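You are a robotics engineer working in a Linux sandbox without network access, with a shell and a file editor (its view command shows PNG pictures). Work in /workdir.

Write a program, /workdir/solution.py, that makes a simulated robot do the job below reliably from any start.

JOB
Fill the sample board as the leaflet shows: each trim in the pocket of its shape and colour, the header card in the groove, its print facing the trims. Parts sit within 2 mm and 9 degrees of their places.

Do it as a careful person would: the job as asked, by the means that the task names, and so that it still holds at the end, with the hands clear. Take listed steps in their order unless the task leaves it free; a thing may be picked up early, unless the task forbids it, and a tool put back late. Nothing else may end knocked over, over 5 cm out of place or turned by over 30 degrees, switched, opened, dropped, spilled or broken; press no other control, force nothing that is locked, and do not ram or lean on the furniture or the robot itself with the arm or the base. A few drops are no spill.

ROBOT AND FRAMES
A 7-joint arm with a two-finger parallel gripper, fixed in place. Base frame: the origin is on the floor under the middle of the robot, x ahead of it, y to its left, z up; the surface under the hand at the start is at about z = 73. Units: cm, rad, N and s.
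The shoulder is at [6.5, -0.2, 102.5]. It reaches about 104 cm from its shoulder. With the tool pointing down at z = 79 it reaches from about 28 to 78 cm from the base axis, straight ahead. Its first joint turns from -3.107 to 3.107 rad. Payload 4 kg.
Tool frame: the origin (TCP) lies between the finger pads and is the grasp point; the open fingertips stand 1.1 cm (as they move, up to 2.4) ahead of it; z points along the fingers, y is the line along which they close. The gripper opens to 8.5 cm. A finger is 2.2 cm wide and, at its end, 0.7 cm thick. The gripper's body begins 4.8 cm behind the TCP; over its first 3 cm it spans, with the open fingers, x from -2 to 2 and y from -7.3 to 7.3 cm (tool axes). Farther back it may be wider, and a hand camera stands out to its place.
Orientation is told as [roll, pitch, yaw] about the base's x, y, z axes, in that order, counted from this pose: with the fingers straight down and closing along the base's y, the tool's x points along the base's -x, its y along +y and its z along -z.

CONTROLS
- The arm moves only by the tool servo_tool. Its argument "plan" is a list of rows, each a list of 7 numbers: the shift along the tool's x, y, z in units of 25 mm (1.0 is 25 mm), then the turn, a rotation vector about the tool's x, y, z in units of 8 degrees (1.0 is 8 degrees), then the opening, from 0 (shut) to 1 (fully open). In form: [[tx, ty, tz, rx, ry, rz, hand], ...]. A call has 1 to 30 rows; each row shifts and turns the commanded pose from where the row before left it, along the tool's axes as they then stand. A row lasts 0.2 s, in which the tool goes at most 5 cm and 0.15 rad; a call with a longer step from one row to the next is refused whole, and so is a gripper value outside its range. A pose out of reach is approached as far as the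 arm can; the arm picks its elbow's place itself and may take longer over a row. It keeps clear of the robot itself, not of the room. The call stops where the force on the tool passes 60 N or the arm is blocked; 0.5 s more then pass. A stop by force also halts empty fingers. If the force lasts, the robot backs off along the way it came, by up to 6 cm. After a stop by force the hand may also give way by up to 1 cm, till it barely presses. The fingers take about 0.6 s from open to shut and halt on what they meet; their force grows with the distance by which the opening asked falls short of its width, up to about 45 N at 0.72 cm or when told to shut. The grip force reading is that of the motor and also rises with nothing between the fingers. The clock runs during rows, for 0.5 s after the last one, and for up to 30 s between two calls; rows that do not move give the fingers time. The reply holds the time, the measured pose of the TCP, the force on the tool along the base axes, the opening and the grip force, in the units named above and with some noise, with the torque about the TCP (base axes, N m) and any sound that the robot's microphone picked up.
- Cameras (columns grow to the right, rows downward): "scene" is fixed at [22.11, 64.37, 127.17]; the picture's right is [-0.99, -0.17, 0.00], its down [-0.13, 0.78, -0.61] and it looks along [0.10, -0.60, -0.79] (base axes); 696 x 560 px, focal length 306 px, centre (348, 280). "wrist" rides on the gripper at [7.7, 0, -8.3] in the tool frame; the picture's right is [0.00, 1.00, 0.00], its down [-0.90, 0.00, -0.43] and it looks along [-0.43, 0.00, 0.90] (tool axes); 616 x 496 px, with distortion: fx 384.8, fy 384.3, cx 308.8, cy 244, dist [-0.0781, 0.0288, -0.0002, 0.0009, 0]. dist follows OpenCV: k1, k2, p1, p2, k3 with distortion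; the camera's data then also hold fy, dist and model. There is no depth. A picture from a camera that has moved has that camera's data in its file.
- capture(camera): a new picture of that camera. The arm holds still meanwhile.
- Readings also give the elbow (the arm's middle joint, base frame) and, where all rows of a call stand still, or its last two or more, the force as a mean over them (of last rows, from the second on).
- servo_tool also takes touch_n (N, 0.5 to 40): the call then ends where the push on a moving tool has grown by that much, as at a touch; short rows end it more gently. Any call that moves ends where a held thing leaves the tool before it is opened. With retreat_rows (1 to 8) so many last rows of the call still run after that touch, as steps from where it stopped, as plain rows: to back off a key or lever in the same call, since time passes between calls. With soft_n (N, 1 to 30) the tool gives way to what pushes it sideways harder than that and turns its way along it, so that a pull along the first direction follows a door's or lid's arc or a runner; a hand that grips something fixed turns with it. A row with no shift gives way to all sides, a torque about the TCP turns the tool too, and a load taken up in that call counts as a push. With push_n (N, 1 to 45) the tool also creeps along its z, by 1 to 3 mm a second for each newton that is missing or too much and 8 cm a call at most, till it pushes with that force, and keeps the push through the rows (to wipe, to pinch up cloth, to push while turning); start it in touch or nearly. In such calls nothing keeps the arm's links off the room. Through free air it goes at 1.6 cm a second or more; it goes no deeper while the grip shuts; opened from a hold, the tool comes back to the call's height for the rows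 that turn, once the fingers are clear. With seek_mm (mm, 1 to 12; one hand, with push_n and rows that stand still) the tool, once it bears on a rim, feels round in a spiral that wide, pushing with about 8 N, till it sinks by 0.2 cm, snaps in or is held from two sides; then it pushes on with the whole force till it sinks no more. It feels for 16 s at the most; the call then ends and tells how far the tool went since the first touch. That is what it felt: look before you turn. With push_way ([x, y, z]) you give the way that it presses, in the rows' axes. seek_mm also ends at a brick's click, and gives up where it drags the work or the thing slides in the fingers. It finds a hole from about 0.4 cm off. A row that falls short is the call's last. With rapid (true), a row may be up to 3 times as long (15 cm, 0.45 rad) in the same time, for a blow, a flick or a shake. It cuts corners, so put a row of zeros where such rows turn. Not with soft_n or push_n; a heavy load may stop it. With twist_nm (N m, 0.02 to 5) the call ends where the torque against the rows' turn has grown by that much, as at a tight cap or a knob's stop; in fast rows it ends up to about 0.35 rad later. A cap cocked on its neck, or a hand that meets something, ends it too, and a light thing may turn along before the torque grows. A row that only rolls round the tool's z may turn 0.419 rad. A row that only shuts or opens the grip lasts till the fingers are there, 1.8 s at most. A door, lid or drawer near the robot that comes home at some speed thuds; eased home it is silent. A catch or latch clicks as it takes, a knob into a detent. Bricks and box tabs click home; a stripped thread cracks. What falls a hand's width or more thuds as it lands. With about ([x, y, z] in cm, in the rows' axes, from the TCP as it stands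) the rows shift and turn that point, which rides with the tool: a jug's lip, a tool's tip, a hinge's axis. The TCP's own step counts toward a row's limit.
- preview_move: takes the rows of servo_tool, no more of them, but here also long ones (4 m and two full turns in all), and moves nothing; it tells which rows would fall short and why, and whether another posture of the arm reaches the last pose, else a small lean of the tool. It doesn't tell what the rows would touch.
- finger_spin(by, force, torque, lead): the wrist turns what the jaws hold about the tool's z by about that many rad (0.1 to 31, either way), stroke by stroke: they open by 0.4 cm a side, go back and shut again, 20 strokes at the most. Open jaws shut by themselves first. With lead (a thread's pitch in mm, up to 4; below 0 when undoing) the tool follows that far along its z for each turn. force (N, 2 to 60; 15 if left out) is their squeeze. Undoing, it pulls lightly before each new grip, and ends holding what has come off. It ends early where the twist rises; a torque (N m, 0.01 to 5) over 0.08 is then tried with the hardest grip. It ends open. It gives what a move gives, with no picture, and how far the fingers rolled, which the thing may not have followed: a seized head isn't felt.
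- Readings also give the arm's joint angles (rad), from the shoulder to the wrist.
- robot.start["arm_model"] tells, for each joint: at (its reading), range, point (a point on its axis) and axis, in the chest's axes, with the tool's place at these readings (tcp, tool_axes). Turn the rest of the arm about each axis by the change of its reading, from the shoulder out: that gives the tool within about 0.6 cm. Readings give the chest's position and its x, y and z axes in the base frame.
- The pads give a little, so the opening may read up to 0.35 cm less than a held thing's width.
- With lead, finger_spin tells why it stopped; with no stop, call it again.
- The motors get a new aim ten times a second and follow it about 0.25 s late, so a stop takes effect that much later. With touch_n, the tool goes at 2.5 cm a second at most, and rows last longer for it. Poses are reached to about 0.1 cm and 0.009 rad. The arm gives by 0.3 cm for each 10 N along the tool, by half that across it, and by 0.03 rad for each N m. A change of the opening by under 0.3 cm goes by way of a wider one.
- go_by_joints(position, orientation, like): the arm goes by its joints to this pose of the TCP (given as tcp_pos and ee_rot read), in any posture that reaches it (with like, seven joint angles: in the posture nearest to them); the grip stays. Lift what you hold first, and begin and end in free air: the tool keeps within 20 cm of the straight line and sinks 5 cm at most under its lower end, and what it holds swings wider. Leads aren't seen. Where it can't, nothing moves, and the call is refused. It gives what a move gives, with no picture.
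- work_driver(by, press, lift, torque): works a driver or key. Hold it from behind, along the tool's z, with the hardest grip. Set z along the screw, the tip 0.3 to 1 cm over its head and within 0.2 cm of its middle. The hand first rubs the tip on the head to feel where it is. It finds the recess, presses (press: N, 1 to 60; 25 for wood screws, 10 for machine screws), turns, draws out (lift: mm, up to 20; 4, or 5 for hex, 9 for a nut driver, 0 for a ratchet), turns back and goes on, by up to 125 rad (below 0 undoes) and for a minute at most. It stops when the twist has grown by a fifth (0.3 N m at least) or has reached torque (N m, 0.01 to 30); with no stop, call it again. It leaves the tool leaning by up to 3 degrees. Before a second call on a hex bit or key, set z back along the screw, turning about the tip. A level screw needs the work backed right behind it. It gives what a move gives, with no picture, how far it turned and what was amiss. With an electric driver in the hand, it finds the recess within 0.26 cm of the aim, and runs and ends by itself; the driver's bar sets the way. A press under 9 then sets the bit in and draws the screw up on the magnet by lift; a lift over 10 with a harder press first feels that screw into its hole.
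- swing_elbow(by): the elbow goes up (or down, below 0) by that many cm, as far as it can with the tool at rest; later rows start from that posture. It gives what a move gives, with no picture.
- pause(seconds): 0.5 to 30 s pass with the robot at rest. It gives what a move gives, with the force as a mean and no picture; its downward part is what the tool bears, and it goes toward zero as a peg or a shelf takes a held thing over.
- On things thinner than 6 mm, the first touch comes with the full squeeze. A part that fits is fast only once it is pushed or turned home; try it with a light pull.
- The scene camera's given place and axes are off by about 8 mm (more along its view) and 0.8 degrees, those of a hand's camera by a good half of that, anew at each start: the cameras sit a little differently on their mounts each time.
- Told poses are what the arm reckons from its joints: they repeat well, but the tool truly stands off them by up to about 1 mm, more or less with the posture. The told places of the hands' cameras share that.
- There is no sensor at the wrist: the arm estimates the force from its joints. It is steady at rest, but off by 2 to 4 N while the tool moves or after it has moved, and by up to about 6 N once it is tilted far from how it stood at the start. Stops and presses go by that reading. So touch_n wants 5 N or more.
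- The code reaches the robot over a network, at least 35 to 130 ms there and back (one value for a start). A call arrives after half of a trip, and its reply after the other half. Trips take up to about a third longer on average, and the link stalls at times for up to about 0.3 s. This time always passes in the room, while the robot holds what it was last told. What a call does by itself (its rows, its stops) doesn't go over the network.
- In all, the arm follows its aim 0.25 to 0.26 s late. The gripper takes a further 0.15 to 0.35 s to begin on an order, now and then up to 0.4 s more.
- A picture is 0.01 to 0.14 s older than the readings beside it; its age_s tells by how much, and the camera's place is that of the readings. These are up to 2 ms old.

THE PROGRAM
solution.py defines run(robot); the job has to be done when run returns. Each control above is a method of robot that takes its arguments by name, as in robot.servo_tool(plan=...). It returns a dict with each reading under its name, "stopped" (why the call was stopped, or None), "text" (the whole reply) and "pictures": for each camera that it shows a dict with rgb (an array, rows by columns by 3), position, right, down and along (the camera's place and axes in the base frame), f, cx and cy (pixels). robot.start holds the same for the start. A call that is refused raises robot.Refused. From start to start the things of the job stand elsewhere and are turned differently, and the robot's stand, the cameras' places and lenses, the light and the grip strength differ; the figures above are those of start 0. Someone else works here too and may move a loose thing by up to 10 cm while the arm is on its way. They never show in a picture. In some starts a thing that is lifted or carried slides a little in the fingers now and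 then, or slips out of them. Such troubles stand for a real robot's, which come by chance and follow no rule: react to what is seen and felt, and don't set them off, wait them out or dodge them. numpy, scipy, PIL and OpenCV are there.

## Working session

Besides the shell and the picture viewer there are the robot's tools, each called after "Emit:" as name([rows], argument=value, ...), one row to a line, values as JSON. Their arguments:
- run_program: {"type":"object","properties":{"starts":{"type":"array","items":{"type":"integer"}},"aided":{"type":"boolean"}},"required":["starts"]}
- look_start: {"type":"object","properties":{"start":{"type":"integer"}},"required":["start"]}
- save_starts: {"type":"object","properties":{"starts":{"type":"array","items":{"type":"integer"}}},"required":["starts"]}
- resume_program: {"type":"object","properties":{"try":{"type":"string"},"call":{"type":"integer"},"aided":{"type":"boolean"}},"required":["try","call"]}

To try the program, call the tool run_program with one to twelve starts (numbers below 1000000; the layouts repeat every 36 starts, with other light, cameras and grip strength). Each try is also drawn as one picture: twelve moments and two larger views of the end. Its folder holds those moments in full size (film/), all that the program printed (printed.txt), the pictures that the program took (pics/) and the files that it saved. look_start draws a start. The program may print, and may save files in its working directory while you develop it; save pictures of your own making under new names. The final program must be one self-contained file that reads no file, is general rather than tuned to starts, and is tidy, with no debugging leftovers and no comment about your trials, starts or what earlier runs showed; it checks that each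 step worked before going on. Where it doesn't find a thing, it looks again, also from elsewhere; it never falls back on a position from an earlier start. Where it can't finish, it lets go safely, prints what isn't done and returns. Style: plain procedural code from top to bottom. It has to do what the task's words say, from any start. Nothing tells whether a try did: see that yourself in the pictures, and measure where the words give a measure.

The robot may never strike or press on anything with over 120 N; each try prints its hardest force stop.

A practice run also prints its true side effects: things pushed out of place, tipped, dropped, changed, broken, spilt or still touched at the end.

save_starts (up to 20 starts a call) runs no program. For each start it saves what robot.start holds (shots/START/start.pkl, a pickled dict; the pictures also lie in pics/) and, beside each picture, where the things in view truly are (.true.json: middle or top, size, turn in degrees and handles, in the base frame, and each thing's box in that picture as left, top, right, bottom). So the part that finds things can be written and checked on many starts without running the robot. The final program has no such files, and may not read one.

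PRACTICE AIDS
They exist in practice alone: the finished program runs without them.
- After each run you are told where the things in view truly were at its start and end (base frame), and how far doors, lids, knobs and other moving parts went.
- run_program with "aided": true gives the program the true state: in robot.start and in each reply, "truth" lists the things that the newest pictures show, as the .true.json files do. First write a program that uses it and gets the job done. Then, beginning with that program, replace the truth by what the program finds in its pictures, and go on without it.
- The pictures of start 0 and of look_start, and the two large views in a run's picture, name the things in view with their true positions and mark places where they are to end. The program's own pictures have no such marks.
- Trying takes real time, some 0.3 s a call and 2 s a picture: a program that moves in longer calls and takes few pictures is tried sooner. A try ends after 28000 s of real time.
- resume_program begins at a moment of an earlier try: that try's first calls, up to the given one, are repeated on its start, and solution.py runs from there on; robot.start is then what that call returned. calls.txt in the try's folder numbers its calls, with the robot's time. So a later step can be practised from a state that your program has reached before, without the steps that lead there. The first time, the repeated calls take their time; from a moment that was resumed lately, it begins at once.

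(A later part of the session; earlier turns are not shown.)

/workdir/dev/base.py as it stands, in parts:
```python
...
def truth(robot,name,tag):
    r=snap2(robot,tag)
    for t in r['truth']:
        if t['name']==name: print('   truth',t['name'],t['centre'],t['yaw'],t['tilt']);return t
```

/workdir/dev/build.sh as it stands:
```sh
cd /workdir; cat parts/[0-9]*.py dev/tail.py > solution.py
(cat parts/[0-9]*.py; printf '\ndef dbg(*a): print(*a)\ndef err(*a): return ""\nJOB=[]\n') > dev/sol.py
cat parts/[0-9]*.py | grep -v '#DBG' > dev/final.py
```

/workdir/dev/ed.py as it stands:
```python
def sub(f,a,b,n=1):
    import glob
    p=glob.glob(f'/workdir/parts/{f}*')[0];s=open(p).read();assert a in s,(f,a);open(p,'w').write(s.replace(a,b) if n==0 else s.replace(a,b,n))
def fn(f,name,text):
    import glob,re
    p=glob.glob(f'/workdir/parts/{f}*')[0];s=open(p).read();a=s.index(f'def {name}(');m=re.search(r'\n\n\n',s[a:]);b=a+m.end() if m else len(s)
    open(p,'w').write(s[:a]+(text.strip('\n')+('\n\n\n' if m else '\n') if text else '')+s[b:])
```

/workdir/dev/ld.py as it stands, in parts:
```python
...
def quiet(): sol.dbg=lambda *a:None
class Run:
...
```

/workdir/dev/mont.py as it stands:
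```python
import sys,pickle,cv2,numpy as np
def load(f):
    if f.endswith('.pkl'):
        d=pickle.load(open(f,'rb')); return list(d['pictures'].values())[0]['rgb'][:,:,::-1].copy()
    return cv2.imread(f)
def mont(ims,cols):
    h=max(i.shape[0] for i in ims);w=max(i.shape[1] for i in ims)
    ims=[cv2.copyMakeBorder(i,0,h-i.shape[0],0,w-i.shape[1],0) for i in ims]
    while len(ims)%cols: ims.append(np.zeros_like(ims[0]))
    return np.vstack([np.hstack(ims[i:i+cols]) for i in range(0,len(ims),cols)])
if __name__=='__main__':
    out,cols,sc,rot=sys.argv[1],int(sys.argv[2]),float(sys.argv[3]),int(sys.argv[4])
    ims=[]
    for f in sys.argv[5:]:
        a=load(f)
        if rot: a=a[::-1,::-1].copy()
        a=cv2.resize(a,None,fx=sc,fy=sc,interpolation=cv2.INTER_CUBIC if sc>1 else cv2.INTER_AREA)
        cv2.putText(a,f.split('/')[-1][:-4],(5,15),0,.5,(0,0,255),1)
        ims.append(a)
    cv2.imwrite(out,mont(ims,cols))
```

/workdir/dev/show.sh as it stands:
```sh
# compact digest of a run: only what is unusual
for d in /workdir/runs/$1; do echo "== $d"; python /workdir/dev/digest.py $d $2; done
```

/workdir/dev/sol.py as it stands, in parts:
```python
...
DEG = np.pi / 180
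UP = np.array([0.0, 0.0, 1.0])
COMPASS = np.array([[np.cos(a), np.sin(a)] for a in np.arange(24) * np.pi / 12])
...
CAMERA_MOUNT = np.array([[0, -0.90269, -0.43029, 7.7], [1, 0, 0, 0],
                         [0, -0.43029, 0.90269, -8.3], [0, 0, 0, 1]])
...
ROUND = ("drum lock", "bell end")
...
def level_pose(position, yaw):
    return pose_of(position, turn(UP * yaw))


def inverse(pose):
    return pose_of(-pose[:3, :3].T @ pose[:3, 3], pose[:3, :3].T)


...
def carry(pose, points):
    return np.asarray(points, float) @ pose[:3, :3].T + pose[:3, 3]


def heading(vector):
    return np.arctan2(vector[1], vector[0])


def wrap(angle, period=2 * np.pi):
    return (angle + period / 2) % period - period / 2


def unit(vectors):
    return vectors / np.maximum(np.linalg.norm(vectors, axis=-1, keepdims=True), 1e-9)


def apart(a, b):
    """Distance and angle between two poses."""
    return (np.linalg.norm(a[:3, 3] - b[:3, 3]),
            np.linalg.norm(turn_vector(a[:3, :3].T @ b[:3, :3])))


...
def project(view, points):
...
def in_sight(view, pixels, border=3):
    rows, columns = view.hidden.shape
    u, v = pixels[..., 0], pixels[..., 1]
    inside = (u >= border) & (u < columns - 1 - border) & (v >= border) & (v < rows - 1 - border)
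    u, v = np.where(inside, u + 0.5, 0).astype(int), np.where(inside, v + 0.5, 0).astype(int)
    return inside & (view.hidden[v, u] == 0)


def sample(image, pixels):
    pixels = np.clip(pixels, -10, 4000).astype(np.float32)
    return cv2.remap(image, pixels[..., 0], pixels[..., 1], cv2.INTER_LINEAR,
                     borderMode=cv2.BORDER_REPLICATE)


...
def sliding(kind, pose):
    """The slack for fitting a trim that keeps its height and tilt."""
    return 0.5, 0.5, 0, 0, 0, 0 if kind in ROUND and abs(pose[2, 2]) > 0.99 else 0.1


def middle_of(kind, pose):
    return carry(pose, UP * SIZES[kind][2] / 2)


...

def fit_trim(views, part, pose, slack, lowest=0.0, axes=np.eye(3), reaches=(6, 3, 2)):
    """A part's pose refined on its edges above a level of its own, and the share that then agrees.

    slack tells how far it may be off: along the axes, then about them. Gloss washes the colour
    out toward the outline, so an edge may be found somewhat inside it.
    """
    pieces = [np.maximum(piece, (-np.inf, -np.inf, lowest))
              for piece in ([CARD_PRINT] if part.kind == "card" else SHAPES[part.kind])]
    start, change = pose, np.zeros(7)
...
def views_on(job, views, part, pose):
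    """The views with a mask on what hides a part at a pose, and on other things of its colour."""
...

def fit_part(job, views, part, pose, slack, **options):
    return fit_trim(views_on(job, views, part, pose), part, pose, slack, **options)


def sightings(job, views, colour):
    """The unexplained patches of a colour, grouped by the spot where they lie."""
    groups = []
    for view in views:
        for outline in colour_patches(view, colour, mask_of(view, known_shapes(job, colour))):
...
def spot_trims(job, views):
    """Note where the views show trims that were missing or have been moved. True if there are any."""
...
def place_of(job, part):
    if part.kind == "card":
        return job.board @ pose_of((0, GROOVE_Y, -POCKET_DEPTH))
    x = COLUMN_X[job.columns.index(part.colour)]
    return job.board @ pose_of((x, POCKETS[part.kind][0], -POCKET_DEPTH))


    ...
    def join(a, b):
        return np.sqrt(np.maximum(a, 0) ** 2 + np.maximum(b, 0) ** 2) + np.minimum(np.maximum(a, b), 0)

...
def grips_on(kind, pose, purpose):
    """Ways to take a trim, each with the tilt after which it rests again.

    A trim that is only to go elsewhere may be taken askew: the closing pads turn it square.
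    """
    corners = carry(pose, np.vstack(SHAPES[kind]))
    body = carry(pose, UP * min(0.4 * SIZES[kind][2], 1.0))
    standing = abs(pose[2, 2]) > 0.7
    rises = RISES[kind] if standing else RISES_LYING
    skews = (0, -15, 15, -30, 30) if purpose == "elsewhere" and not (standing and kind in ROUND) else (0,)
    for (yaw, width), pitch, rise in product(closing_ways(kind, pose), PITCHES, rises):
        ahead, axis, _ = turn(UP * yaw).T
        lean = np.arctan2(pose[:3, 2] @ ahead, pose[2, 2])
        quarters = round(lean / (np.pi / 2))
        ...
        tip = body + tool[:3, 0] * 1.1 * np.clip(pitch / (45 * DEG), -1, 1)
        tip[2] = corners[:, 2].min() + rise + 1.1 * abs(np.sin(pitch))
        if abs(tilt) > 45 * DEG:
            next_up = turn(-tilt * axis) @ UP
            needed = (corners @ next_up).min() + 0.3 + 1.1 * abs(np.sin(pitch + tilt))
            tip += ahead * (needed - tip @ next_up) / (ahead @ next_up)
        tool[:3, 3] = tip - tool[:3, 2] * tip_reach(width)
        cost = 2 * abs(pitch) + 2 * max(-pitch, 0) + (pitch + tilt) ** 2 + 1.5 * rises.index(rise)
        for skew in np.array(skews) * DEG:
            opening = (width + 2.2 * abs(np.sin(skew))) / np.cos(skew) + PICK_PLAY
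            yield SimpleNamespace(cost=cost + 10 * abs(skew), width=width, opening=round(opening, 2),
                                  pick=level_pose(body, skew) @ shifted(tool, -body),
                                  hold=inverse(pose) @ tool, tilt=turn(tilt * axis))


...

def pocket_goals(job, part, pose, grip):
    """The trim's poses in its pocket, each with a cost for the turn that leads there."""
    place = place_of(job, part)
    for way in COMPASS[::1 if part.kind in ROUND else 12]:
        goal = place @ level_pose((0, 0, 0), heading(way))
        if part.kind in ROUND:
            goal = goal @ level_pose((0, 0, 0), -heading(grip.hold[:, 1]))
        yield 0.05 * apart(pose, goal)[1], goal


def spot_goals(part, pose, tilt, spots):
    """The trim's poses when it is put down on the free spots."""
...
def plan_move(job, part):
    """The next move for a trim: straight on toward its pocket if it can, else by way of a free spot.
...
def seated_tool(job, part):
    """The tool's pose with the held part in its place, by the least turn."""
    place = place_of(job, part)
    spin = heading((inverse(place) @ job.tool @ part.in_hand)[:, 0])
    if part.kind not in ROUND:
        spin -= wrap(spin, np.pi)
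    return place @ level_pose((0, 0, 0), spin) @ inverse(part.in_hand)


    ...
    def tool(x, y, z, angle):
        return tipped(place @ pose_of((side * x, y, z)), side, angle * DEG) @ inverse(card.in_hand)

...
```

View /workdir/v/a.png

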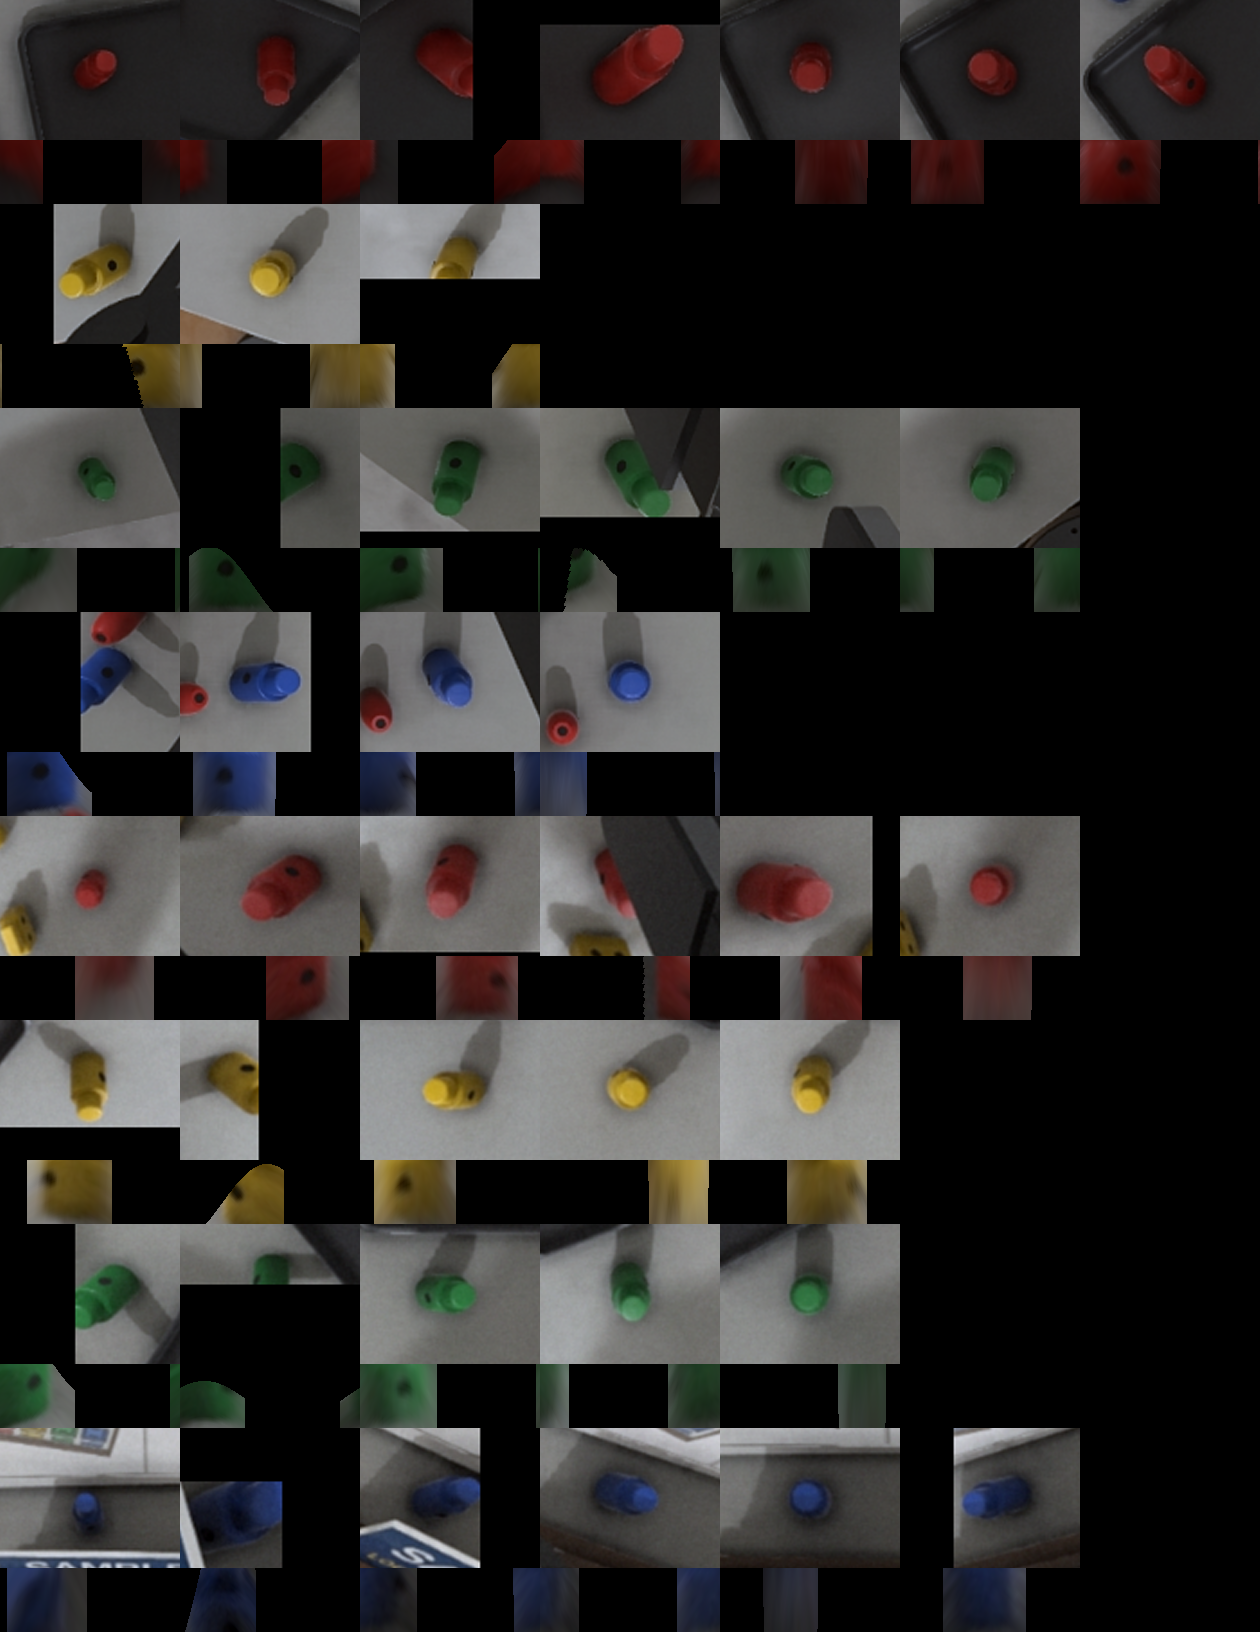

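```bash
cd /workdir/dev && cp -r ../parts ../parts_before_hole && cat > e.py <<'E'
from ed import *
sub('30','''def fit_trim(views''','''def aim_at_hole(views, pose):
    """A drum lock's pose, spun so that its y runs through the dark cord hole in its side.

    Where no hole shows, that is the least spin that puts it out of sight.
    """
    spins = np.arange(-90, 90) * DEG
    across, up = np.vstack([0.18 * COMPASS, 0.4 * COMPASS]).T
    score = -0.02 * abs(spins)
    for view, side in product(views, (-1, 1)):
        angles = spins + side * np.pi / 2
        around = angles[:, None] + across / 0.9
        wall = np.stack(np.broadcast_arrays(0.9 * np.cos(around), 0.9 * np.sin(around), 1.2 + up), -1)
        pixels = project(view, carry(pose, wall))
        hole, ring = np.split(sample(view.rgb, pixels).max(2) + 1, 2, axis=1)
        eye = carry(inverse(pose), view.pose[:3, 3]) - 1.2 * UP
        size = view.focal[0] * (np.hypot(*eye[:2]) - 0.9) / (eye @ eye)
        weight = np.clip(size / 4 - 0.7, 0, 1) * np.clip(5 * np.cos(angles - heading(eye)) - 2, 0, 1)
        score += weight * in_sight(view, pixels).all(1) * (0.82 - hole.mean(1) / np.median(ring, axis=1))
    return pose @ level_pose((0, 0, 0), spins[score.argmax()])


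def fit_trim(views''')
E
python e.py; sh build.sh; cat > t24.py <<'E'
from ld import *
quiet()
from multiprocessing import Pool
def one(r):
    quiet()
    R=Run(r);out=[]
    n=len(R.cap)-1
    for l in R.lines:
        w=l.split()
        if len(w)>3 and w[2]=='PLAN': cur=' '.join(w[3:6])
        if len(w)>3 and (w[2]=='see' and 'drum' in cur or w[2]=='seat?' and w[4]=='drum'):
            p=int(w[1][1:]);job,v=R(p);name=cur if w[2]=='see' else ' '.join(w[3:6]);part=job.P[name];t=v.truth.get(name)
            if t is None or t['tilt']>3: continue
            pose=part.pose if w[2]=='see' else place_of(job,part)
            if pose is None or np.linalg.norm(middle_of(part.kind,pose)-t['centre'])>.5: continue
            pose,share=fit_part(job,[v],part,pose,sliding(part.kind,pose),lowest=0 if w[2]=='see' else .33)
            vs=views_on(job,[v],part,pose)
            true=level_pose(pose[:3,3],t['yaw']*DEG)
            eye=carry(inverse(true),v.pose[:3,3]);az=wrap(heading(eye)/DEG-90,180)
            e=[wrap(heading(aim_at_hole(vs,true@level_pose((0,0,0),s*DEG))[:,0])/DEG-t['yaw'],180) for s in (0,-az,90)]
            out.append((r,p,name,w[2],az,np.linalg.norm(eye),385*(np.hypot(*eye[:2])-.9)/(eye@eye),*e))
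    return out
if __name__=='__main__':
    rs=[d.split('/')[-1] for d in sorted(glob.glob('/workdir/runs/01[123]*'))]
    O=sum(Pool(4).map(one,rs),[]);pickle.dump(O,open('h.pkl','wb'))
    for kind,f in (('close',lambda o:o[5]<19),('far',lambda o:o[5]>=19)):
      for a in range(0,90,10):
        S=np.array([(o[4],o[6],*o[7:]) for o in O if f(o) and a<=abs(o[4])<a+10])
        if len(S):
          E=S[:,2:]*np.sign(S[:,:1])
          print(kind,a,len(S),'size',S[:,1].min().round(1),np.median(S[:,1]).round(1),'keep: med',np.median(E[:,0]).round(1),'max',abs(E[:,0]).max().round(),'>6:',(abs(E[:,0])>6).sum(),' from front: ok',(abs(E[:,1])<6).sum(),' from 90: ok',(abs(E[:,2])<6).sum())
E
nproc; time python t24.py
```

```text
2
close 0 29 size 6.2 9.4 keep: med 0.0 max 2.0 >6: 0  from front: ok 29  from 90: ok 29
close 10 31 size 3.7 9.7 keep: med -1.0 max 3.0 >6: 0  from front: ok 31  from 90: ok 31
close 20 30 size 2.5 9.5 keep: med -1.0 max 4.0 >6: 0  from front: ok 27  from 90: ok 27
close 30 14 size 5.6 9.2 keep: med -2.0 max 5.0 >6: 0  from front: ok 14  from 90: ok 14
close 40 22 size 5.9 9.7 keep: med -3.0 max 5.0 >6: 0  from front: ok 22  from 90: ok 22
close 50 41 size 3.7 9.5 keep: med 0.0 max 11.0 >6: 2  from front: ok 38  from 90: ok 38
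close 60 13 size 8.8 9.9 keep: med 3.0 max 7.0 >6: 1  from front: ok 8  from 90: ok 8
close 70 13 size 6.1 9.1 keep: med 0.0 max 10.0 >6: 2  from front: ok 0  from 90: ok 0
close 80 31 size 6.2 8.9 keep: med 0.0 max 57.0 >6: 2  from front: ok 0  from 90: ok 0
far 0 8 size 5.5 5.6 keep: med 0.5 max 4.0 >6: 0  from front: ok 8  from 90: ok 5
far 10 4 size 4.4 5.4 keep: med -0.5 max 3.0 >6: 0  from front: ok 4  from 90: ok 4
far 20 9 size 4.5 7.0 keep: med -3.0 max 5.0 >6: 0  from front: ok 9  from 90: ok 8
far 30 21 size 4.6 6.4 keep: med -1.0 max 6.0 >6: 0  from front: ok 20  from 90: ok 20
far 40 16 size 4.3 6.6 keep: med -2.5 max 5.0 >6: 0  from front: ok 16  from 90: ok 15
far 50 8 size 4.4 5.6 keep: med -2.5 max 8.0 >6: 2  from front: ok 4  from 90: ok 4
far 60 12 size 4.6 5.9 keep: med 0.0 max 5.0 >6: 0  from front: ok 0  from 90: ok 0
far 70 10 size 4.5 5.6 keep: med 0.0 max 0.0 >6: 0  from front: ok 0  from 90: ok 0
far 80 12 size 4.5 5.0 keep: med 0.0 max 0.0 >6: 0  from front: ok 0  from 90: ok 0
real	0m11.124s
user	0m19.184s
sys	0m0.468s
```

```bash
cd /workdir/dev && cat > e.py <<'E'
from ed import *
fn('40','fit_part','''
def fit_part(job, views, part, pose, slack, **options):
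    views = views_on(job, views, part, pose)
    pose, share = fit_trim(views, part, pose, slack, **options)
    if part.kind == "drum lock" and pose[2, 2] > 0.99:
        pose = aim_at_hole(views, pose)
    return pose, share
''')
sub('60','''        for skew in np.array(skews) * DEG:
''','''        if kind == "drum lock" and purpose == "pocket":
            eye = carry(inverse(pose) @ tool, CAMERA_MOUNT[:3, 3]) + 2 * UP
            cost += 6 * max(0.45 - abs(unit(eye)[1]), 0)
        for skew in np.array(skews) * DEG:
''')
sub('60','''    A trim that is only to go elsewhere may be taken askew: the closing pads turn it square.
''','''    A trim that is only to go elsewhere may be taken askew: the closing pads turn it square.
    A drum lock is best taken with its cord hole toward the camera.
''')
fn('60','pocket_goals','''
def pocket_goals(job, part, pose, grip):
    """The trim's poses in its pocket, each with a cost for the turn that leads there."""
    if part.kind == "bell end":
        yaws = heading(COMPASS.T) - heading(grip.hold[:, 1])
    else:
        yaws = 0, np.pi
    for yaw in yaws:
        goal = place_of(job, part) @ level_pose((0, 0, 0), yaw)
        yield 0.05 * apart(pose, goal)[1], goal
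''')
sub('80','''    if part.kind not in ROUND:
        spin -= wrap''','''    if part.kind != "bell end":
        spin -= wrap''')
E
python e.py; sh build.sh; cat > t25.py <<'E'
from ld import *
quiet()
from multiprocessing import Pool
def one(r):
    quiet()
    R=Run(r);V=[R(p) for p in range(2,15)];job=R(15)[0];T={}
    views=[v for j,v in V]
    for v in views: v.pose=v.tool@job.mount;T.update(v.truth)
    for q in job.parts[:-1]: q.pose=None
    spot_trims(job,views);s=r+' missing %d '%sum(q.pose is None for q in job.parts)
    for q in job.parts[:4]:
        t=T[q.colour+' '+q.kind]
        if q.pose is None or q.pose[2,2]<.99: s+=' | lying';continue
        e=wrap(heading(q.pose[:,0])/DEG-t['yaw'],180)
        q.pose=level_pose(q.pose[:3,3],t['yaw']*DEG);m=plan_move(job,q)
        eye=carry(inverse(q.pose)@m.pick,CAMERA_MOUNT[:3,3])+2*UP
        s+=' | e%4.0f %s c%.1f p%.0f y%.2f'%(e,'F' if m.final else 'detour',m.cost,np.arcsin(m.pick[2,0])/DEG,abs(unit(eye)[1]))
        q.pose=place_of(job,q);q.seated=True
    return s
if __name__=='__main__':
    rs=[d.split('/')[-1] for d in sorted(glob.glob('/workdir/runs/01[123]*'))]
    print(*Pool(2).map(one,rs),sep='\n')
E
time python t25.py
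```

```text
multiprocessing.pool.RemoteTraceback: 
"""
Traceback (most recent call last):
  File "/workdir/dev/t25.py", line 15, in one
    q.pose=level_pose(q.pose[:3,3],t['yaw']*DEG);m=plan_move(job,q)
                                                   ~~~~~~~~~^^^^^^^
  File "/workdir/dev/sol.py", line 1095, in plan_move
    if not moves or moves[0].cost > 12 or part.misses % 2:
                                          ^^^^^^^^^^^
AttributeError: 'types.SimpleNamespace' object has no attribute 'misses'
"""

The above exception was the direct cause of the following exception:

Traceback (most recent call last):
  File "/workdir/dev/t25.py", line 22, in <module>
    print(*Pool(2).map(one,rs),sep='\n')
           ~~~~~~~~~~~^^^^^^^^
AttributeError: 'types.SimpleNamespace' object has no attribute 'misses'

real	0m7.972s
user	0m12.910s
sys	0m0.643s
```

```bash
cd /workdir/dev && sed -i 's/q.pose=None$/q.pose=None;q.misses=0/' t25.py && time python t25.py
```

```text
011_start10 missing 0  | e   1 F c1.1 p0 y0.50 | e   2 F c1.6 p0 y0.47 | lying | e   4 F c1.2 p0 y0.49
011_start13 missing 0  | e   2 F c2.6 p-10 y0.55 | e  -3 F c1.1 p0 y0.49 | e   6 F c1.1 p0 y0.48 | e   2 F c2.6 p0 y0.48
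011_start14 missing 0  | e   5 F c1.9 p10 y0.37 | e   2 F c1.2 p0 y0.50 | e  11 F c1.8 p0 y0.47 | e   2 F c3.1 p-10 y0.59
011_start17 missing 0  | e  -3 F c1.1 p0 y0.48 | e  -3 F c2.7 p10 y0.35 | e  -4 F c1.1 p0 y0.48 | e   1 F c2.3 p0 y0.41
011_start22 missing 0  | e   0 F c1.1 p0 y0.48 | e   3 F c1.1 p0 y0.49 | e   2 F c1.7 p0 y0.46 | e  -1 F c3.7 p-10 y0.57
011_start3 missing 0  | e  56 F c1.7 p0 y0.48 | e  -3 F c1.1 p0 y0.49 | e  -2 F c1.8 p-10 y0.60 | e -64 F c1.7 p0 y0.45
012_start0 missing 0  | e  -1 F c1.2 p0 y0.46 | e -51 F c1.2 p0 y0.49 | e   2 F c1.1 p0 y0.49 | e  -5 F c1.2 p0 y0.49
012_start1 missing 0  | e  -3 F c1.2 p0 y0.50 | e   1 F c1.1 p0 y0.49 | e   0 F c1.1 p0 y0.50 | e  79 F c2.8 p0 y0.47
012_start13 missing 0  | e  11 F c2.6 p-10 y0.55 | e  -2 F c1.1 p0 y0.49 | e   5 F c1.1 p0 y0.48 | e  51 F c2.6 p0 y0.48
012_start2 missing 0  | e   1 F c1.1 p0 y0.50 | e   0 F c1.1 p0 y0.48 | e  -1 F c1.5 p0 y0.48 | e  11 F c3.0 p10 y0.36
012_start4 missing 0  | e   0 F c1.4 p0 y0.50 | e   0 F c1.1 p0 y0.50 | e  69 F c3.0 p-20 y0.66 | e   5 F c2.0 p10 y0.37
012_start5 missing 0  | e   1 F c1.1 p0 y0.44 | e   3 F c1.1 p0 y0.50 | e  -1 F c1.1 p0 y0.49 | e  47 F c4.3 p-20 y0.60
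013_start11 missing 0  | e -18 F c1.1 p0 y0.47 | e   1 F c1.8 p-10 y0.60 | e   7 F c1.5 p0 y0.47 | e   3 F c1.1 p0 y0.45
013_start12 missing 0  | e  67 F c1.7 p0 y0.48 | e  -4 F c1.2 p0 y0.50 | e  -2 F c1.1 p0 y0.49 | e  -2 F c1.4 p0 y0.49
013_start15 missing 0  | e   2 F c1.5 p0 y0.44 | e   0 detour c9.1 p55 y0.12 | e -87 F c2.7 p0 y0.46 | e -86 F c2.2 p-10 y0.50
013_start16 missing 0  | e -67 F c1.1 p0 y0.49 | e   3 F c1.1 p0 y0.50 | e   3 F c1.1 p0 y0.48 | e   2 F c1.2 p0 y0.50
013_start6 missing 0  | e  -2 F c2.1 p-10 y0.51 | e   3 F c2.5 p-10 y0.47 | e  -1 F c2.1 p0 y0.47 | e  -1 F c3.7 p-10 y0.55
013_start8 missing 0  | e   5 F c1.9 p0 y0.47 | e  -4 F c1.1 p0 y0.49 | e  -2 F c2.6 p-10 y0.46 | e -55 F c1.2 p0 y0.49
real	0m28.669s
user	0m53.587s
sys	0m1.959s
```

Emit:
run_program(starts=[18,19,20,21,23,15], aided=true)

```text
start 18: the program ran to its end; ended at 1070 s after 514 calls; force stops 0; side effects: none; picture: runs/018_start18/film.png
truly, at the start (base frame, cm): red buckle middle [54.2, -38.5, 74.0], turned 86.0 degrees; yellow buckle middle [55.0, 5.5, 74.0], turned -44.0 degrees; green buckle middle [29.5, 3.7, 73.6], turned -169.0 degrees; blue buckle middle [66.1, -41.2, 73.6], turned 148.0 degrees; red bell end middle [55.9, -44.2, 74.0], turned -119.0 degrees; yellow bell end middle [71.5, 13.7, 74.0], turned -163.0 degrees; green bell end middle [64.3, 1.1, 74.0], turned 163.0 degrees; blue bell end middle [42.1, -30.6, 74.4], turned -141.0 degrees; red twin lock middle [42.6, 19.6, 74.3], turned 179.0 degrees; yellow twin lock middle [43.4, 10.7, 74.7], turned -111.0 degrees; green twin lock middle [66.6, 16.2, 74.3], turned 83.0 degrees; blue twin lock middle [29.7, -37.9, 74.3], turned 71.0 degrees; red drum lock middle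 [32.8, -13.5, 74.4], turned 123.0 degrees; yellow drum lock middle [29.8, 14.0, 74.4], turned 105.0 degrees; green drum lock middle [49.5, -35.5, 74.8], turned 40.0 degrees; blue drum lock middle [48.6, -39.8, 74.8], turned -158.0 degrees
truly, at the end (base frame, cm): red buckle middle [41.3, -5.9, 75.0], turned 90.0 degrees; yellow buckle middle [41.2, -11.3, 75.0], turned -90.0 degrees; green buckle middle [41.2, -16.7, 75.0], turned 90.0 degrees; blue buckle middle [41.2, -22.2, 75.0], turned 90.0 degrees; red bell end middle [45.1, -5.9, 75.4], turned -89.0 degrees; yellow bell end middle [45.3, -11.3, 75.4], turned 167.0 degrees; green bell end middle [45.2, -16.8, 75.4], turned 162.0 degrees; blue bell end middle [45.2, -22.1, 75.4], turned -66.0 degrees; yellow twin lock middle [48.7, -11.3, 75.7], turned -89.0 degrees; green twin lock middle [48.7, -16.7, 75.7], turned 90.0 degrees; blue twin lock middle [48.7, -22.1, 75.7], turned 90.0 degrees; red drum lock middle [52.2, -5.9, 75.8], turned 89.0 degrees; yellow drum lock middle [52.2, -11.3, 75.8], turned 90.0 degrees; green drum lock middle [52.2, -16.7, 75.8], turned 87.0 degrees; blue drum lock middle [52.2, -22.2, 75.8], turned -91.0 degrees; header card middle [55.6, -14.0, 77.1], turned -90.0 degrees
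Not done: the red twin lock is not in its place.
real 687 cpu 33

start 19: the program ran to its end; ended at 578 s after 312 calls; force stops 0; side effects: none; picture: runs/018_start19/film.png
truly, at the start (base frame, cm): red buckle middle [47.7, 23.6, 74.0], turned 29.0 degrees; yellow buckle middle [6.1, 48.3, 73.6], turned -113.0 degrees; green buckle middle [18.4, 55.4, 74.0], turned -151.0 degrees; blue buckle middle [44.5, 8.0, 73.6], turned 180.0 degrees; red bell end middle [37.0, 12.3, 74.0], turned 131.0 degrees; yellow bell end middle [14.3, 35.1, 74.0], turned -9.0 degrees; green bell end middle [20.1, 29.3, 74.0], turned 140.0 degrees; blue bell end middle [57.8, 31.5, 74.4], turned 142.0 degrees; red twin lock middle [29.4, 56.1, 74.7], turned -53.0 degrees; yellow twin lock middle [36.5, 76.2, 74.3], turned 121.0 degrees; green twin lock middle [9.8, 38.0, 74.3], turned -94.0 degrees; blue twin lock middle [57.8, 17.8, 74.3], turned 172.0 degrees; red drum lock middle [67.0, 33.0, 74.4], turned -174.0 degrees; yellow drum lock middle [24.8, 22.8, 74.4], turned 172.0 degrees; green drum lock middle [52.0, 18.2, 74.8], turned -151.0 degrees; blue drum lock middle [39.5, 55.6, 74.4], turned -36.0 degrees
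truly, at the end (base frame, cm): red buckle middle [26.3, 39.1, 75.0], turned -46.0 degrees; yellow buckle middle [30.1, 35.3, 75.0], turned -45.0 degrees; green buckle middle [33.9, 31.5, 75.0], turned 135.0 degrees; blue buckle middle [37.7, 27.7, 75.0], turned 134.0 degrees; red bell end middle [29.1, 42.0, 75.4], turned 131.0 degrees; yellow bell end middle [32.9, 38.1, 75.4], turned -9.0 degrees; green bell end middle [36.7, 34.4, 75.4], turned 139.0 degrees; blue bell end middle [40.5, 30.5, 75.4], turned 142.0 degrees; red twin lock middle [31.5, 44.4, 75.7], turned -46.0 degrees; yellow twin lock middle [35.3, 40.6, 75.7], turned 134.0 degrees; green twin lock middle [39.2, 36.8, 75.7], turned -45.0 degrees; blue twin lock middle [43.0, 32.9, 75.7], turned 135.0 degrees; red drum lock middle [34.0, 46.9, 75.8], turned -44.0 degrees; yellow drum lock middle [37.9, 43.0, 75.8], turned 134.0 degrees; green drum lock middle [41.6, 39.3, 75.8], turned -45.0 degrees; blue drum lock middle [45.5, 35.4, 75.8], turned -43.0 degrees
real 381 cpu 22

start 20: the program ran to its end; ended at 553 s after 318 calls; force stops 0; side effects: none; picture: runs/018_start20/film.png
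truly, at the start (base frame, cm): red buckle middle [66.9, -44.9, 73.6], turned 54.0 degrees; yellow buckle middle [56.2, 6.2, 74.0], turned -28.0 degrees; green buckle middle [70.7, 13.3, 73.6], turned -135.0 degrees; blue buckle middle [46.6, -38.4, 74.0], turned -90.0 degrees; red bell end middle [31.2, -22.5, 74.0], turned -112.0 degrees; yellow bell end middle [29.9, 5.1, 74.0], turned 89.0 degrees; green bell end middle [39.7, 15.1, 74.0], turned -13.0 degrees; blue bell end middle [59.5, -25.8, 74.0], turned -79.0 degrees; red twin lock middle [48.9, 4.0, 74.7], turned 139.0 degrees; yellow twin lock middle [33.9, -7.6, 74.3], turned -163.0 degrees; green twin lock middle [39.5, 3.1, 74.7], turned -144.0 degrees; blue twin lock middle [51.7, -31.4, 74.7], turned 157.0 degrees; red drum lock middle [33.6, -39.0, 74.4], turned 60.0 degrees; yellow drum lock middle [33.5, -2.2, 74.4], turned 51.0 degrees; green drum lock middle [30.0, -30.6, 74.4], turned -65.0 degrees; blue drum lock middle [39.0, -37.0, 74.8], turned -67.0 degrees
truly, at the end (base frame, cm): red buckle middle [41.2, -5.9, 75.0], turned 90.0 degrees; yellow buckle middle [41.2, -11.3, 75.0], turned -90.0 degrees; green buckle middle [41.2, -16.7, 75.0], turned 90.0 degrees; blue buckle middle [41.2, -22.1, 75.0], turned -90.0 degrees; red bell end middle [45.2, -5.9, 75.4], turned -112.0 degrees; yellow bell end middle [45.2, -11.3, 75.4], turned 89.0 degrees; green bell end middle [45.2, -16.8, 75.4], turned -88.0 degrees; blue bell end middle [45.1, -22.1, 75.4], turned -34.0 degrees; red twin lock middle [48.7, -5.9, 75.7], turned 90.0 degrees; yellow twin lock middle [48.7, -11.3, 75.7], turned -90.0 degrees; green twin lock middle [48.7, -16.7, 75.7], turned -90.0 degrees; blue twin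 lock middle [48.7, -22.2, 75.7], turned -89.0 degrees; red drum lock middle [52.2, -5.9, 75.8], turned 91.0 degrees; yellow drum lock middle [52.2, -11.3, 75.8], turned 91.0 degrees; green drum lock middle [52.2, -16.7, 75.8], turned -90.0 degrees; blue drum lock middle [52.2, -22.1, 75.8], turned -92.0 degrees
real 377 cpu 21

start 21: the program ran to its end; ended at 495 s after 279 calls; force stops 0; side effects: none; picture: runs/018_start21/film.png
truly, at the start (base frame, cm): red buckle middle [85.6, 30.1, 73.6], turned -42.0 degrees; yellow buckle middle [34.0, 24.0, 73.6], turned -119.0 degrees; green buckle middle [38.9, 46.7, 74.0], turned 168.0 degrees; blue buckle middle [80.0, 26.1, 73.6], turned 163.0 degrees; red bell end middle [59.4, -2.0, 74.0], turned 152.0 degrees; red twin lock middle [24.9, 35.6, 74.3], turned 44.0 degrees; yellow twin lock middle [28.1, 49.4, 74.3], turned -56.0 degrees; green twin lock middle [38.9, 64.3, 74.3], turned -149.0 degrees; blue twin lock middle [68.4, 6.7, 74.3], turned 22.0 degrees; red drum lock middle [49.3, 9.9, 74.4], turned 161.0 degrees; yellow drum lock middle [42.4, 12.9, 74.4], turned 111.0 degrees; green drum lock middle [39.4, 20.9, 74.4], turned 73.0 degrees; blue drum lock middle [60.7, 6.9, 74.8], turned 100.0 degrees; header card middle [59.0, 41.8, 76.5], turned -42.0 degrees; black trim tray middle [65.3, 16.8, 73.5], turned -44.0 degrees; folded teal t-shirt middle [83.1, 0.0, 76.1], turned -44.0 degrees
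truly, at the end (base frame, cm): red buckle middle [85.6, 30.1, 73.6], turned -42.0 degrees; yellow buckle middle [44.2, 28.2, 75.0], turned -45.0 degrees; green buckle middle [47.9, 24.4, 75.0], turned 135.0 degrees; blue buckle middle [51.8, 20.6, 75.0], turned 135.0 degrees; red bell end middle [43.2, 34.9, 75.4], turned 152.0 degrees; yellow bell end middle [47.0, 31.1, 75.4], turned 118.0 degrees; green bell end middle [50.9, 27.3, 75.4], turned -115.0 degrees; blue bell end middle [54.7, 23.5, 75.4], turned -125.0 degrees; red twin lock middle [45.7, 37.4, 75.7], turned -45.0 degrees; yellow twin lock middle [49.5, 33.6, 75.7], turned -45.0 degrees; green twin lock middle [53.3, 29.7, 75.7], turned 135.0 degrees; blue twin lock middle [57.1, 25.9, 75.7], turned 135.0 degrees; red drum lock middle [48.1, 39.8, 75.8], turned 134.0 degrees; yellow drum lock middle [52.0, 36.0, 75.8], turned 135.0 degrees; green drum lock middle [55.8, 32.2, 75.8], turned 135.0 degrees; blue drum lock middle [59.6, 28.4, 75.8], turned 135.0 degrees
Not done: the red buckle is not in its place.
real 317 cpu 19

start 23: the program crashed; ended at 1775 s after 900 calls; force stops 0; side effects: trim bell blue is still touched; picture: runs/018_start23/film.png
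truly, at the start (base frame, cm): red buckle middle [62.1, 17.4, 74.0], turned -140.0 degrees; yellow buckle middle [39.5, 64.8, 73.6], turned -76.0 degrees; green buckle middle [24.5, 27.0, 73.6], turned -25.0 degrees; blue buckle middle [75.1, 24.3, 73.6], turned -100.0 degrees; red bell end middle [35.4, 13.3, 74.0], turned -126.0 degrees; yellow bell end middle [33.4, 46.0, 74.4], turned 42.0 degrees; green bell end middle [11.3, 45.8, 74.0], turned 91.0 degrees; blue bell end middle [42.0, 11.6, 74.0], turned -88.0 degrees; red twin lock middle [54.7, 46.2, 74.3], turned -52.0 degrees; yellow twin lock middle [50.0, 50.9, 74.3], turned -40.0 degrees; green twin lock middle [43.3, 55.5, 74.3], turned -123.0 degrees; blue twin lock middle [47.0, 4.6, 74.3], turned 62.0 degrees; red drum lock middle [55.7, 11.3, 74.8], turned 140.0 degrees; yellow drum lock middle [16.1, 51.3, 74.4], turned -176.0 degrees; green drum lock middle [71.6, 17.4, 74.4], turned 21.0 degrees; blue drum lock middle [65.4, 23.2, 74.8], turned -172.0 degrees
truly, at the end (base frame, cm): red buckle middle [62.2, 17.4, 74.0], turned -140.0 degrees; yellow buckle middle [39.5, 64.8, 73.6], turned -76.0 degrees; green buckle middle [24.5, 27.0, 73.6], turned -25.0 degrees; blue buckle middle [75.1, 24.3, 73.6], turned -100.0 degrees; red bell end middle [36.2, 34.9, 75.4], turned -106.0 degrees; yellow bell end middle [39.9, 31.1, 75.4], turned -19.0 degrees; green bell end middle [43.8, 27.3, 75.4], turned 58.0 degrees; blue bell end middle [52.8, 12.1, 74.4], turned -120.0 degrees; red twin lock middle [55.5, 48.5, 74.4], turned -45.0 degrees; yellow twin lock middle [50.7, 52.0, 74.3], turned -44.0 degrees; green twin lock middle [46.2, 29.8, 75.7], turned 135.0 degrees; blue twin lock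 middle [50.1, 25.9, 75.7], turned 135.0 degrees; red drum lock middle [41.1, 39.9, 75.8], turned 134.0 degrees; yellow drum lock middle [15.7, 51.7, 74.4], turned -175.0 degrees; green drum lock middle [48.7, 32.1, 75.8], turned -45.0 degrees; blue drum lock middle [52.5, 28.4, 75.8], turned 136.0 degrees
real 1027 cpu 120
Traceback (most recent call last):
  File "solution.py", line 1758, in run
    try: _run(rec)
         ~~~~^^^^^
  File "solution.py", line 1697, in run
    fill_board(job)
    ~~~~~~~~~~^^^^^
  File "solution.py", line 1681, in fill_board
    (place_card if part.kind == "card" else place_trim)(job, part)
    ~~~~~~~~~~~~~~~~~~~~~~~~~~~~~~~~~~~~~~~~~~~~~~~~~~~^^^^^^^^^^^
  File "solution.py", line 1503, in place_trim
    if not (put_in_pocket if move.final else put_down)(job, part, move.put):
           ~~~~~~~~~~~~~~~~~~~~~~~~~~~~~~~~~~~~~~~~~~~^^^^^^^^^^^^^^^^^^^^^
  File "solution.py", line 1456, in put_down
    let_go(job, PICK_PLAY)
    ~~~~~~^^^^^^^^^^^^^^^^
  File "solution.py", line 1315, in let_go
    set_opening(job, job.reply["opening"] + play)
    ~~~~~~~~~~~^^^^^^^^^^^^^^^^^^^^^^^^^^^^^^^^^^
  File "solution.py", line 864, in set_opening
    send(job, [job.aim] * 3)
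    ~~~~^^^^^^^^^^^^^^^^^^^^
  File "solution.py", line 843, in send
    job.reply = job.robot.servo_tool(plan=rows, **options)
                ~~~~~~~~~~~~~~~~~~~~^^^^^^^^^^^^^^^^^^^^^^
  File "solution.py", line 1747, in f
    if len(_L) > BUDGET or _tm.time() - _T0 > 2400: raise RuntimeError('budget')
                                                    ^^^^^^^^^^^^^^^^^^^^^^^^^^^^
RuntimeError: budget

start 15: the program ran to its end; ended at 630 s after 345 calls; force stops 0; side effects: none; picture: runs/018_start15/film.png
truly, at the start (base frame, cm): red buckle middle [24.6, 37.1, 73.6], turned -114.0 degrees; yellow buckle middle [62.3, 62.2, 73.6], turned 149.0 degrees; green buckle middle [25.6, 58.9, 73.6], turned -136.0 degrees; blue buckle middle [45.9, 5.9, 73.6], turned -6.0 degrees; blue bell end middle [35.9, 13.2, 74.4], turned -106.0 degrees; red twin lock middle [26.3, 66.6, 74.3], turned 47.0 degrees; yellow twin lock middle [60.8, 52.4, 74.3], turned 63.0 degrees; green twin lock middle [24.8, 44.1, 74.3], turned 129.0 degrees; blue twin lock middle [55.2, 13.4, 74.7], turned -75.0 degrees; red drum lock middle [59.7, 25.6, 74.4], turned -77.0 degrees; yellow drum lock middle [56.9, 69.2, 74.4], turned -58.0 degrees; green drum lock middle [53.9, 7.1, 74.4], turned 72.0 degrees; blue drum lock middle [67.5, 9.3, 74.4], turned 86.0 degrees; header card middle [58.0, 38.6, 76.5], turned -105.0 degrees; black trim tray middle [44.0, 15.2, 73.5], turned -90.0 degrees; sample board middle [42.3, 36.0, 74.2], turned -90.0 degrees
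truly, at the end (base frame, cm): red buckle middle [36.2, 44.1, 75.0], turned -90.0 degrees; yellow buckle middle [36.2, 38.7, 75.0], turned 90.0 degrees; green buckle middle [36.2, 33.3, 75.0], turned -90.0 degrees; blue buckle middle [36.2, 27.8, 75.0], turned -90.0 degrees; red bell end middle [40.2, 44.1, 75.4], turned -165.0 degrees; yellow bell end middle [40.3, 38.7, 75.4], turned -55.0 degrees; green bell end middle [40.3, 33.3, 75.4], turned -69.0 degrees; blue bell end middle [40.2, 27.9, 75.4], turned -105.0 degrees; red twin lock middle [43.8, 44.0, 75.7], turned -90.0 degrees; yellow twin lock middle [43.8, 38.7, 75.7], turned 90.0 degrees; green twin lock middle [43.8, 33.3, 75.7], turned 90.0 degrees; blue twin lock middle [43.8, 27.9, 75.7], turned -90.0 degrees; red drum lock middle [47.3, 44.1, 75.8], turned -92.0 degrees; yellow drum lock middle [47.3, 38.7, 75.8], turned -91.0 degrees; green drum lock middle [47.3, 33.3, 75.8], turned 92.0 degrees; blue drum lock middle [47.2, 27.9, 75.8], turned -86.0 degrees
truly, parts that move: brown mailer right inner wall turns from 90 (shut) to 0 (open) degrees: 0 at the start, 0 to 0 on the way, 0 at the end
real 415 cpu 26
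```

```bash
cd /workdir/dev && sh show.sh '018_start18' | cut -c1-220 | head -60; grep -n "red twin" ../runs/018_start18/dbg.txt | cut -c1-200; echo; grep -n "red buckle" ../runs/018_start21/dbg.txt | cut -c1-200; grep "^c.* card" ../runs/018_start21/dbg.txt | head -1
```

```text
== /workdir/runs/018_start18
c75 p26 PLAN blue drum lock 137.200 [25.807 1.41 -1.422] 1.000 (True 1.770 1.800 0.000)
    (cut short)
c91 p31 PLAN red twin lock 163.200 [-33.589 -4.595 -1.817] 1.000 None
    (cut short)
c248 p76 holder card 0.978 [0.095 0.02 0.] 
    c257 p78 top edge None
    c260 p79 top edge None
    c263 p80 top edge None
    c266 p81 top edge None
    c272 p82 groove card [0.098 0.06 0.111] [0.21 0.639 0.331] [-13.241 3.314 0.378]
    c282 p85 top edge None
    c285 p86 top edge None
    c288 p87 top edge None
    c291 p88 top edge None
    c297 p89 groove card [0.086 0.051 0.131] [0.987 0.552 0.305] [-11.419 3.328 0.326]
    c309 p92 top edge None
    c312 p93 top edge None
    c315 p94 top edge None
    c318 p95 top edge None
    c324 p96 groove card [0.092 0.077 0.144] [0.89 0.587 0.304] [-12.137 3.325 0.347]
    c334 p99 top edge None
    c337 p100 top edge None
    c340 p101 top edge None
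    c343 p102 top edge None
    c349 p103 groove card [0.101 0.045 0.145] [0.899 0.559 0.308] [-11.571 3.333 0.331]
    c359 p106 top edge None
    c362 p107 top edge None
    c365 p108 top edge None
    c368 p109 top edge None
    c374 p110 groove card [0.095 0.057 0.124] [0.217 0.57 0.344] [-11.792 3.327 0.337]
    c384 p113 top edge None
    c387 p114 top edge None
    c390 p115 top edge None
    c393 p116 top edge None
c402 p118 PLAN red twin lock 800.400 [-33.545 -4.596 -1.799] 1.000 None
    (cut short)
c405 p119 holder card 0.978 [0.075 -0.005 -0.001] 
    c413 p121 top edge None
    c416 p122 top edge None
    c419 p123 top edge None
    c422 p124 top edge None
    c428 p125 groove card [0.089 0.051 0.111] [0.205 0.607 0.337] [-12.57 3.308 0.359]
    c438 p128 top edge None
    c441 p129 top edge None
    c444 p130 top edge None
    c447 p131 top edge None
    c453 p132 groove card [0.089 0.062 0.128] [0.213 0.661 0.326] [-13.688 3.317 0.391]
    c463 p135 top edge None
    c466 p136 top edge None
    c469 p137 top edge None
    c472 p138 top edge None
    c478 p139 groove card [0.077 0.075 0.116] [0.447 0.697 0.306] [-14.45 3.314 0.413]
    c488 p142 top edge None
    c491 p143 top edge None
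    c503 p146 groove card [0.885 0.525 0.423] [0.02 0.038 0.003] [-0.752 0.116 -0.]
clean blocks 17 last c514 p150 board ([-0.014  0.004  0.041] 
7:c33 p14 spot red twin lock 1 -1.484 1.000 [42.577 19.478 72.918] 1.000 True
60:c91 p31 PLAN red twin lock 163.200 [-33.589  -4.595  -1.817] 1.000 None
314:c402 p118 PLAN red twin lock 800.400 [-33.545  -4.596  -1.799] 1.000 None
422:c508 p148 PLAN red twin lock 1050.900 [-33.551  -4.593  -1.801] 1.000 None

8:c33 p14 spot red buckle 1 -1.394 1.000 [85.683 30.217 72.968] 1.000 True
134:c201 p62 PLAN red buckle 333.900 [25.225 24.668 -1.828] 1.000 None
193:c267 p81 PLAN red buckle 459.100 [25.302 24.643 -1.808] 1.000 None
211:c273 p83 PLAN red buckle 476.800 [25.248 24.652 -1.814] 1.000 None
c33 p14 card [59.036 41.724 73.768] 0.568 {'left tray': array([-20.69,   2.  ]), 'right tray': array([20.399,  1.21 ]), 'label box': array([-37.629,   4.831]), 'shirts': array([45.272,  1.47 ]), 'leaflet': array([-0. , 21.6]), 'holder': array([-2.233, 14.482])}
```

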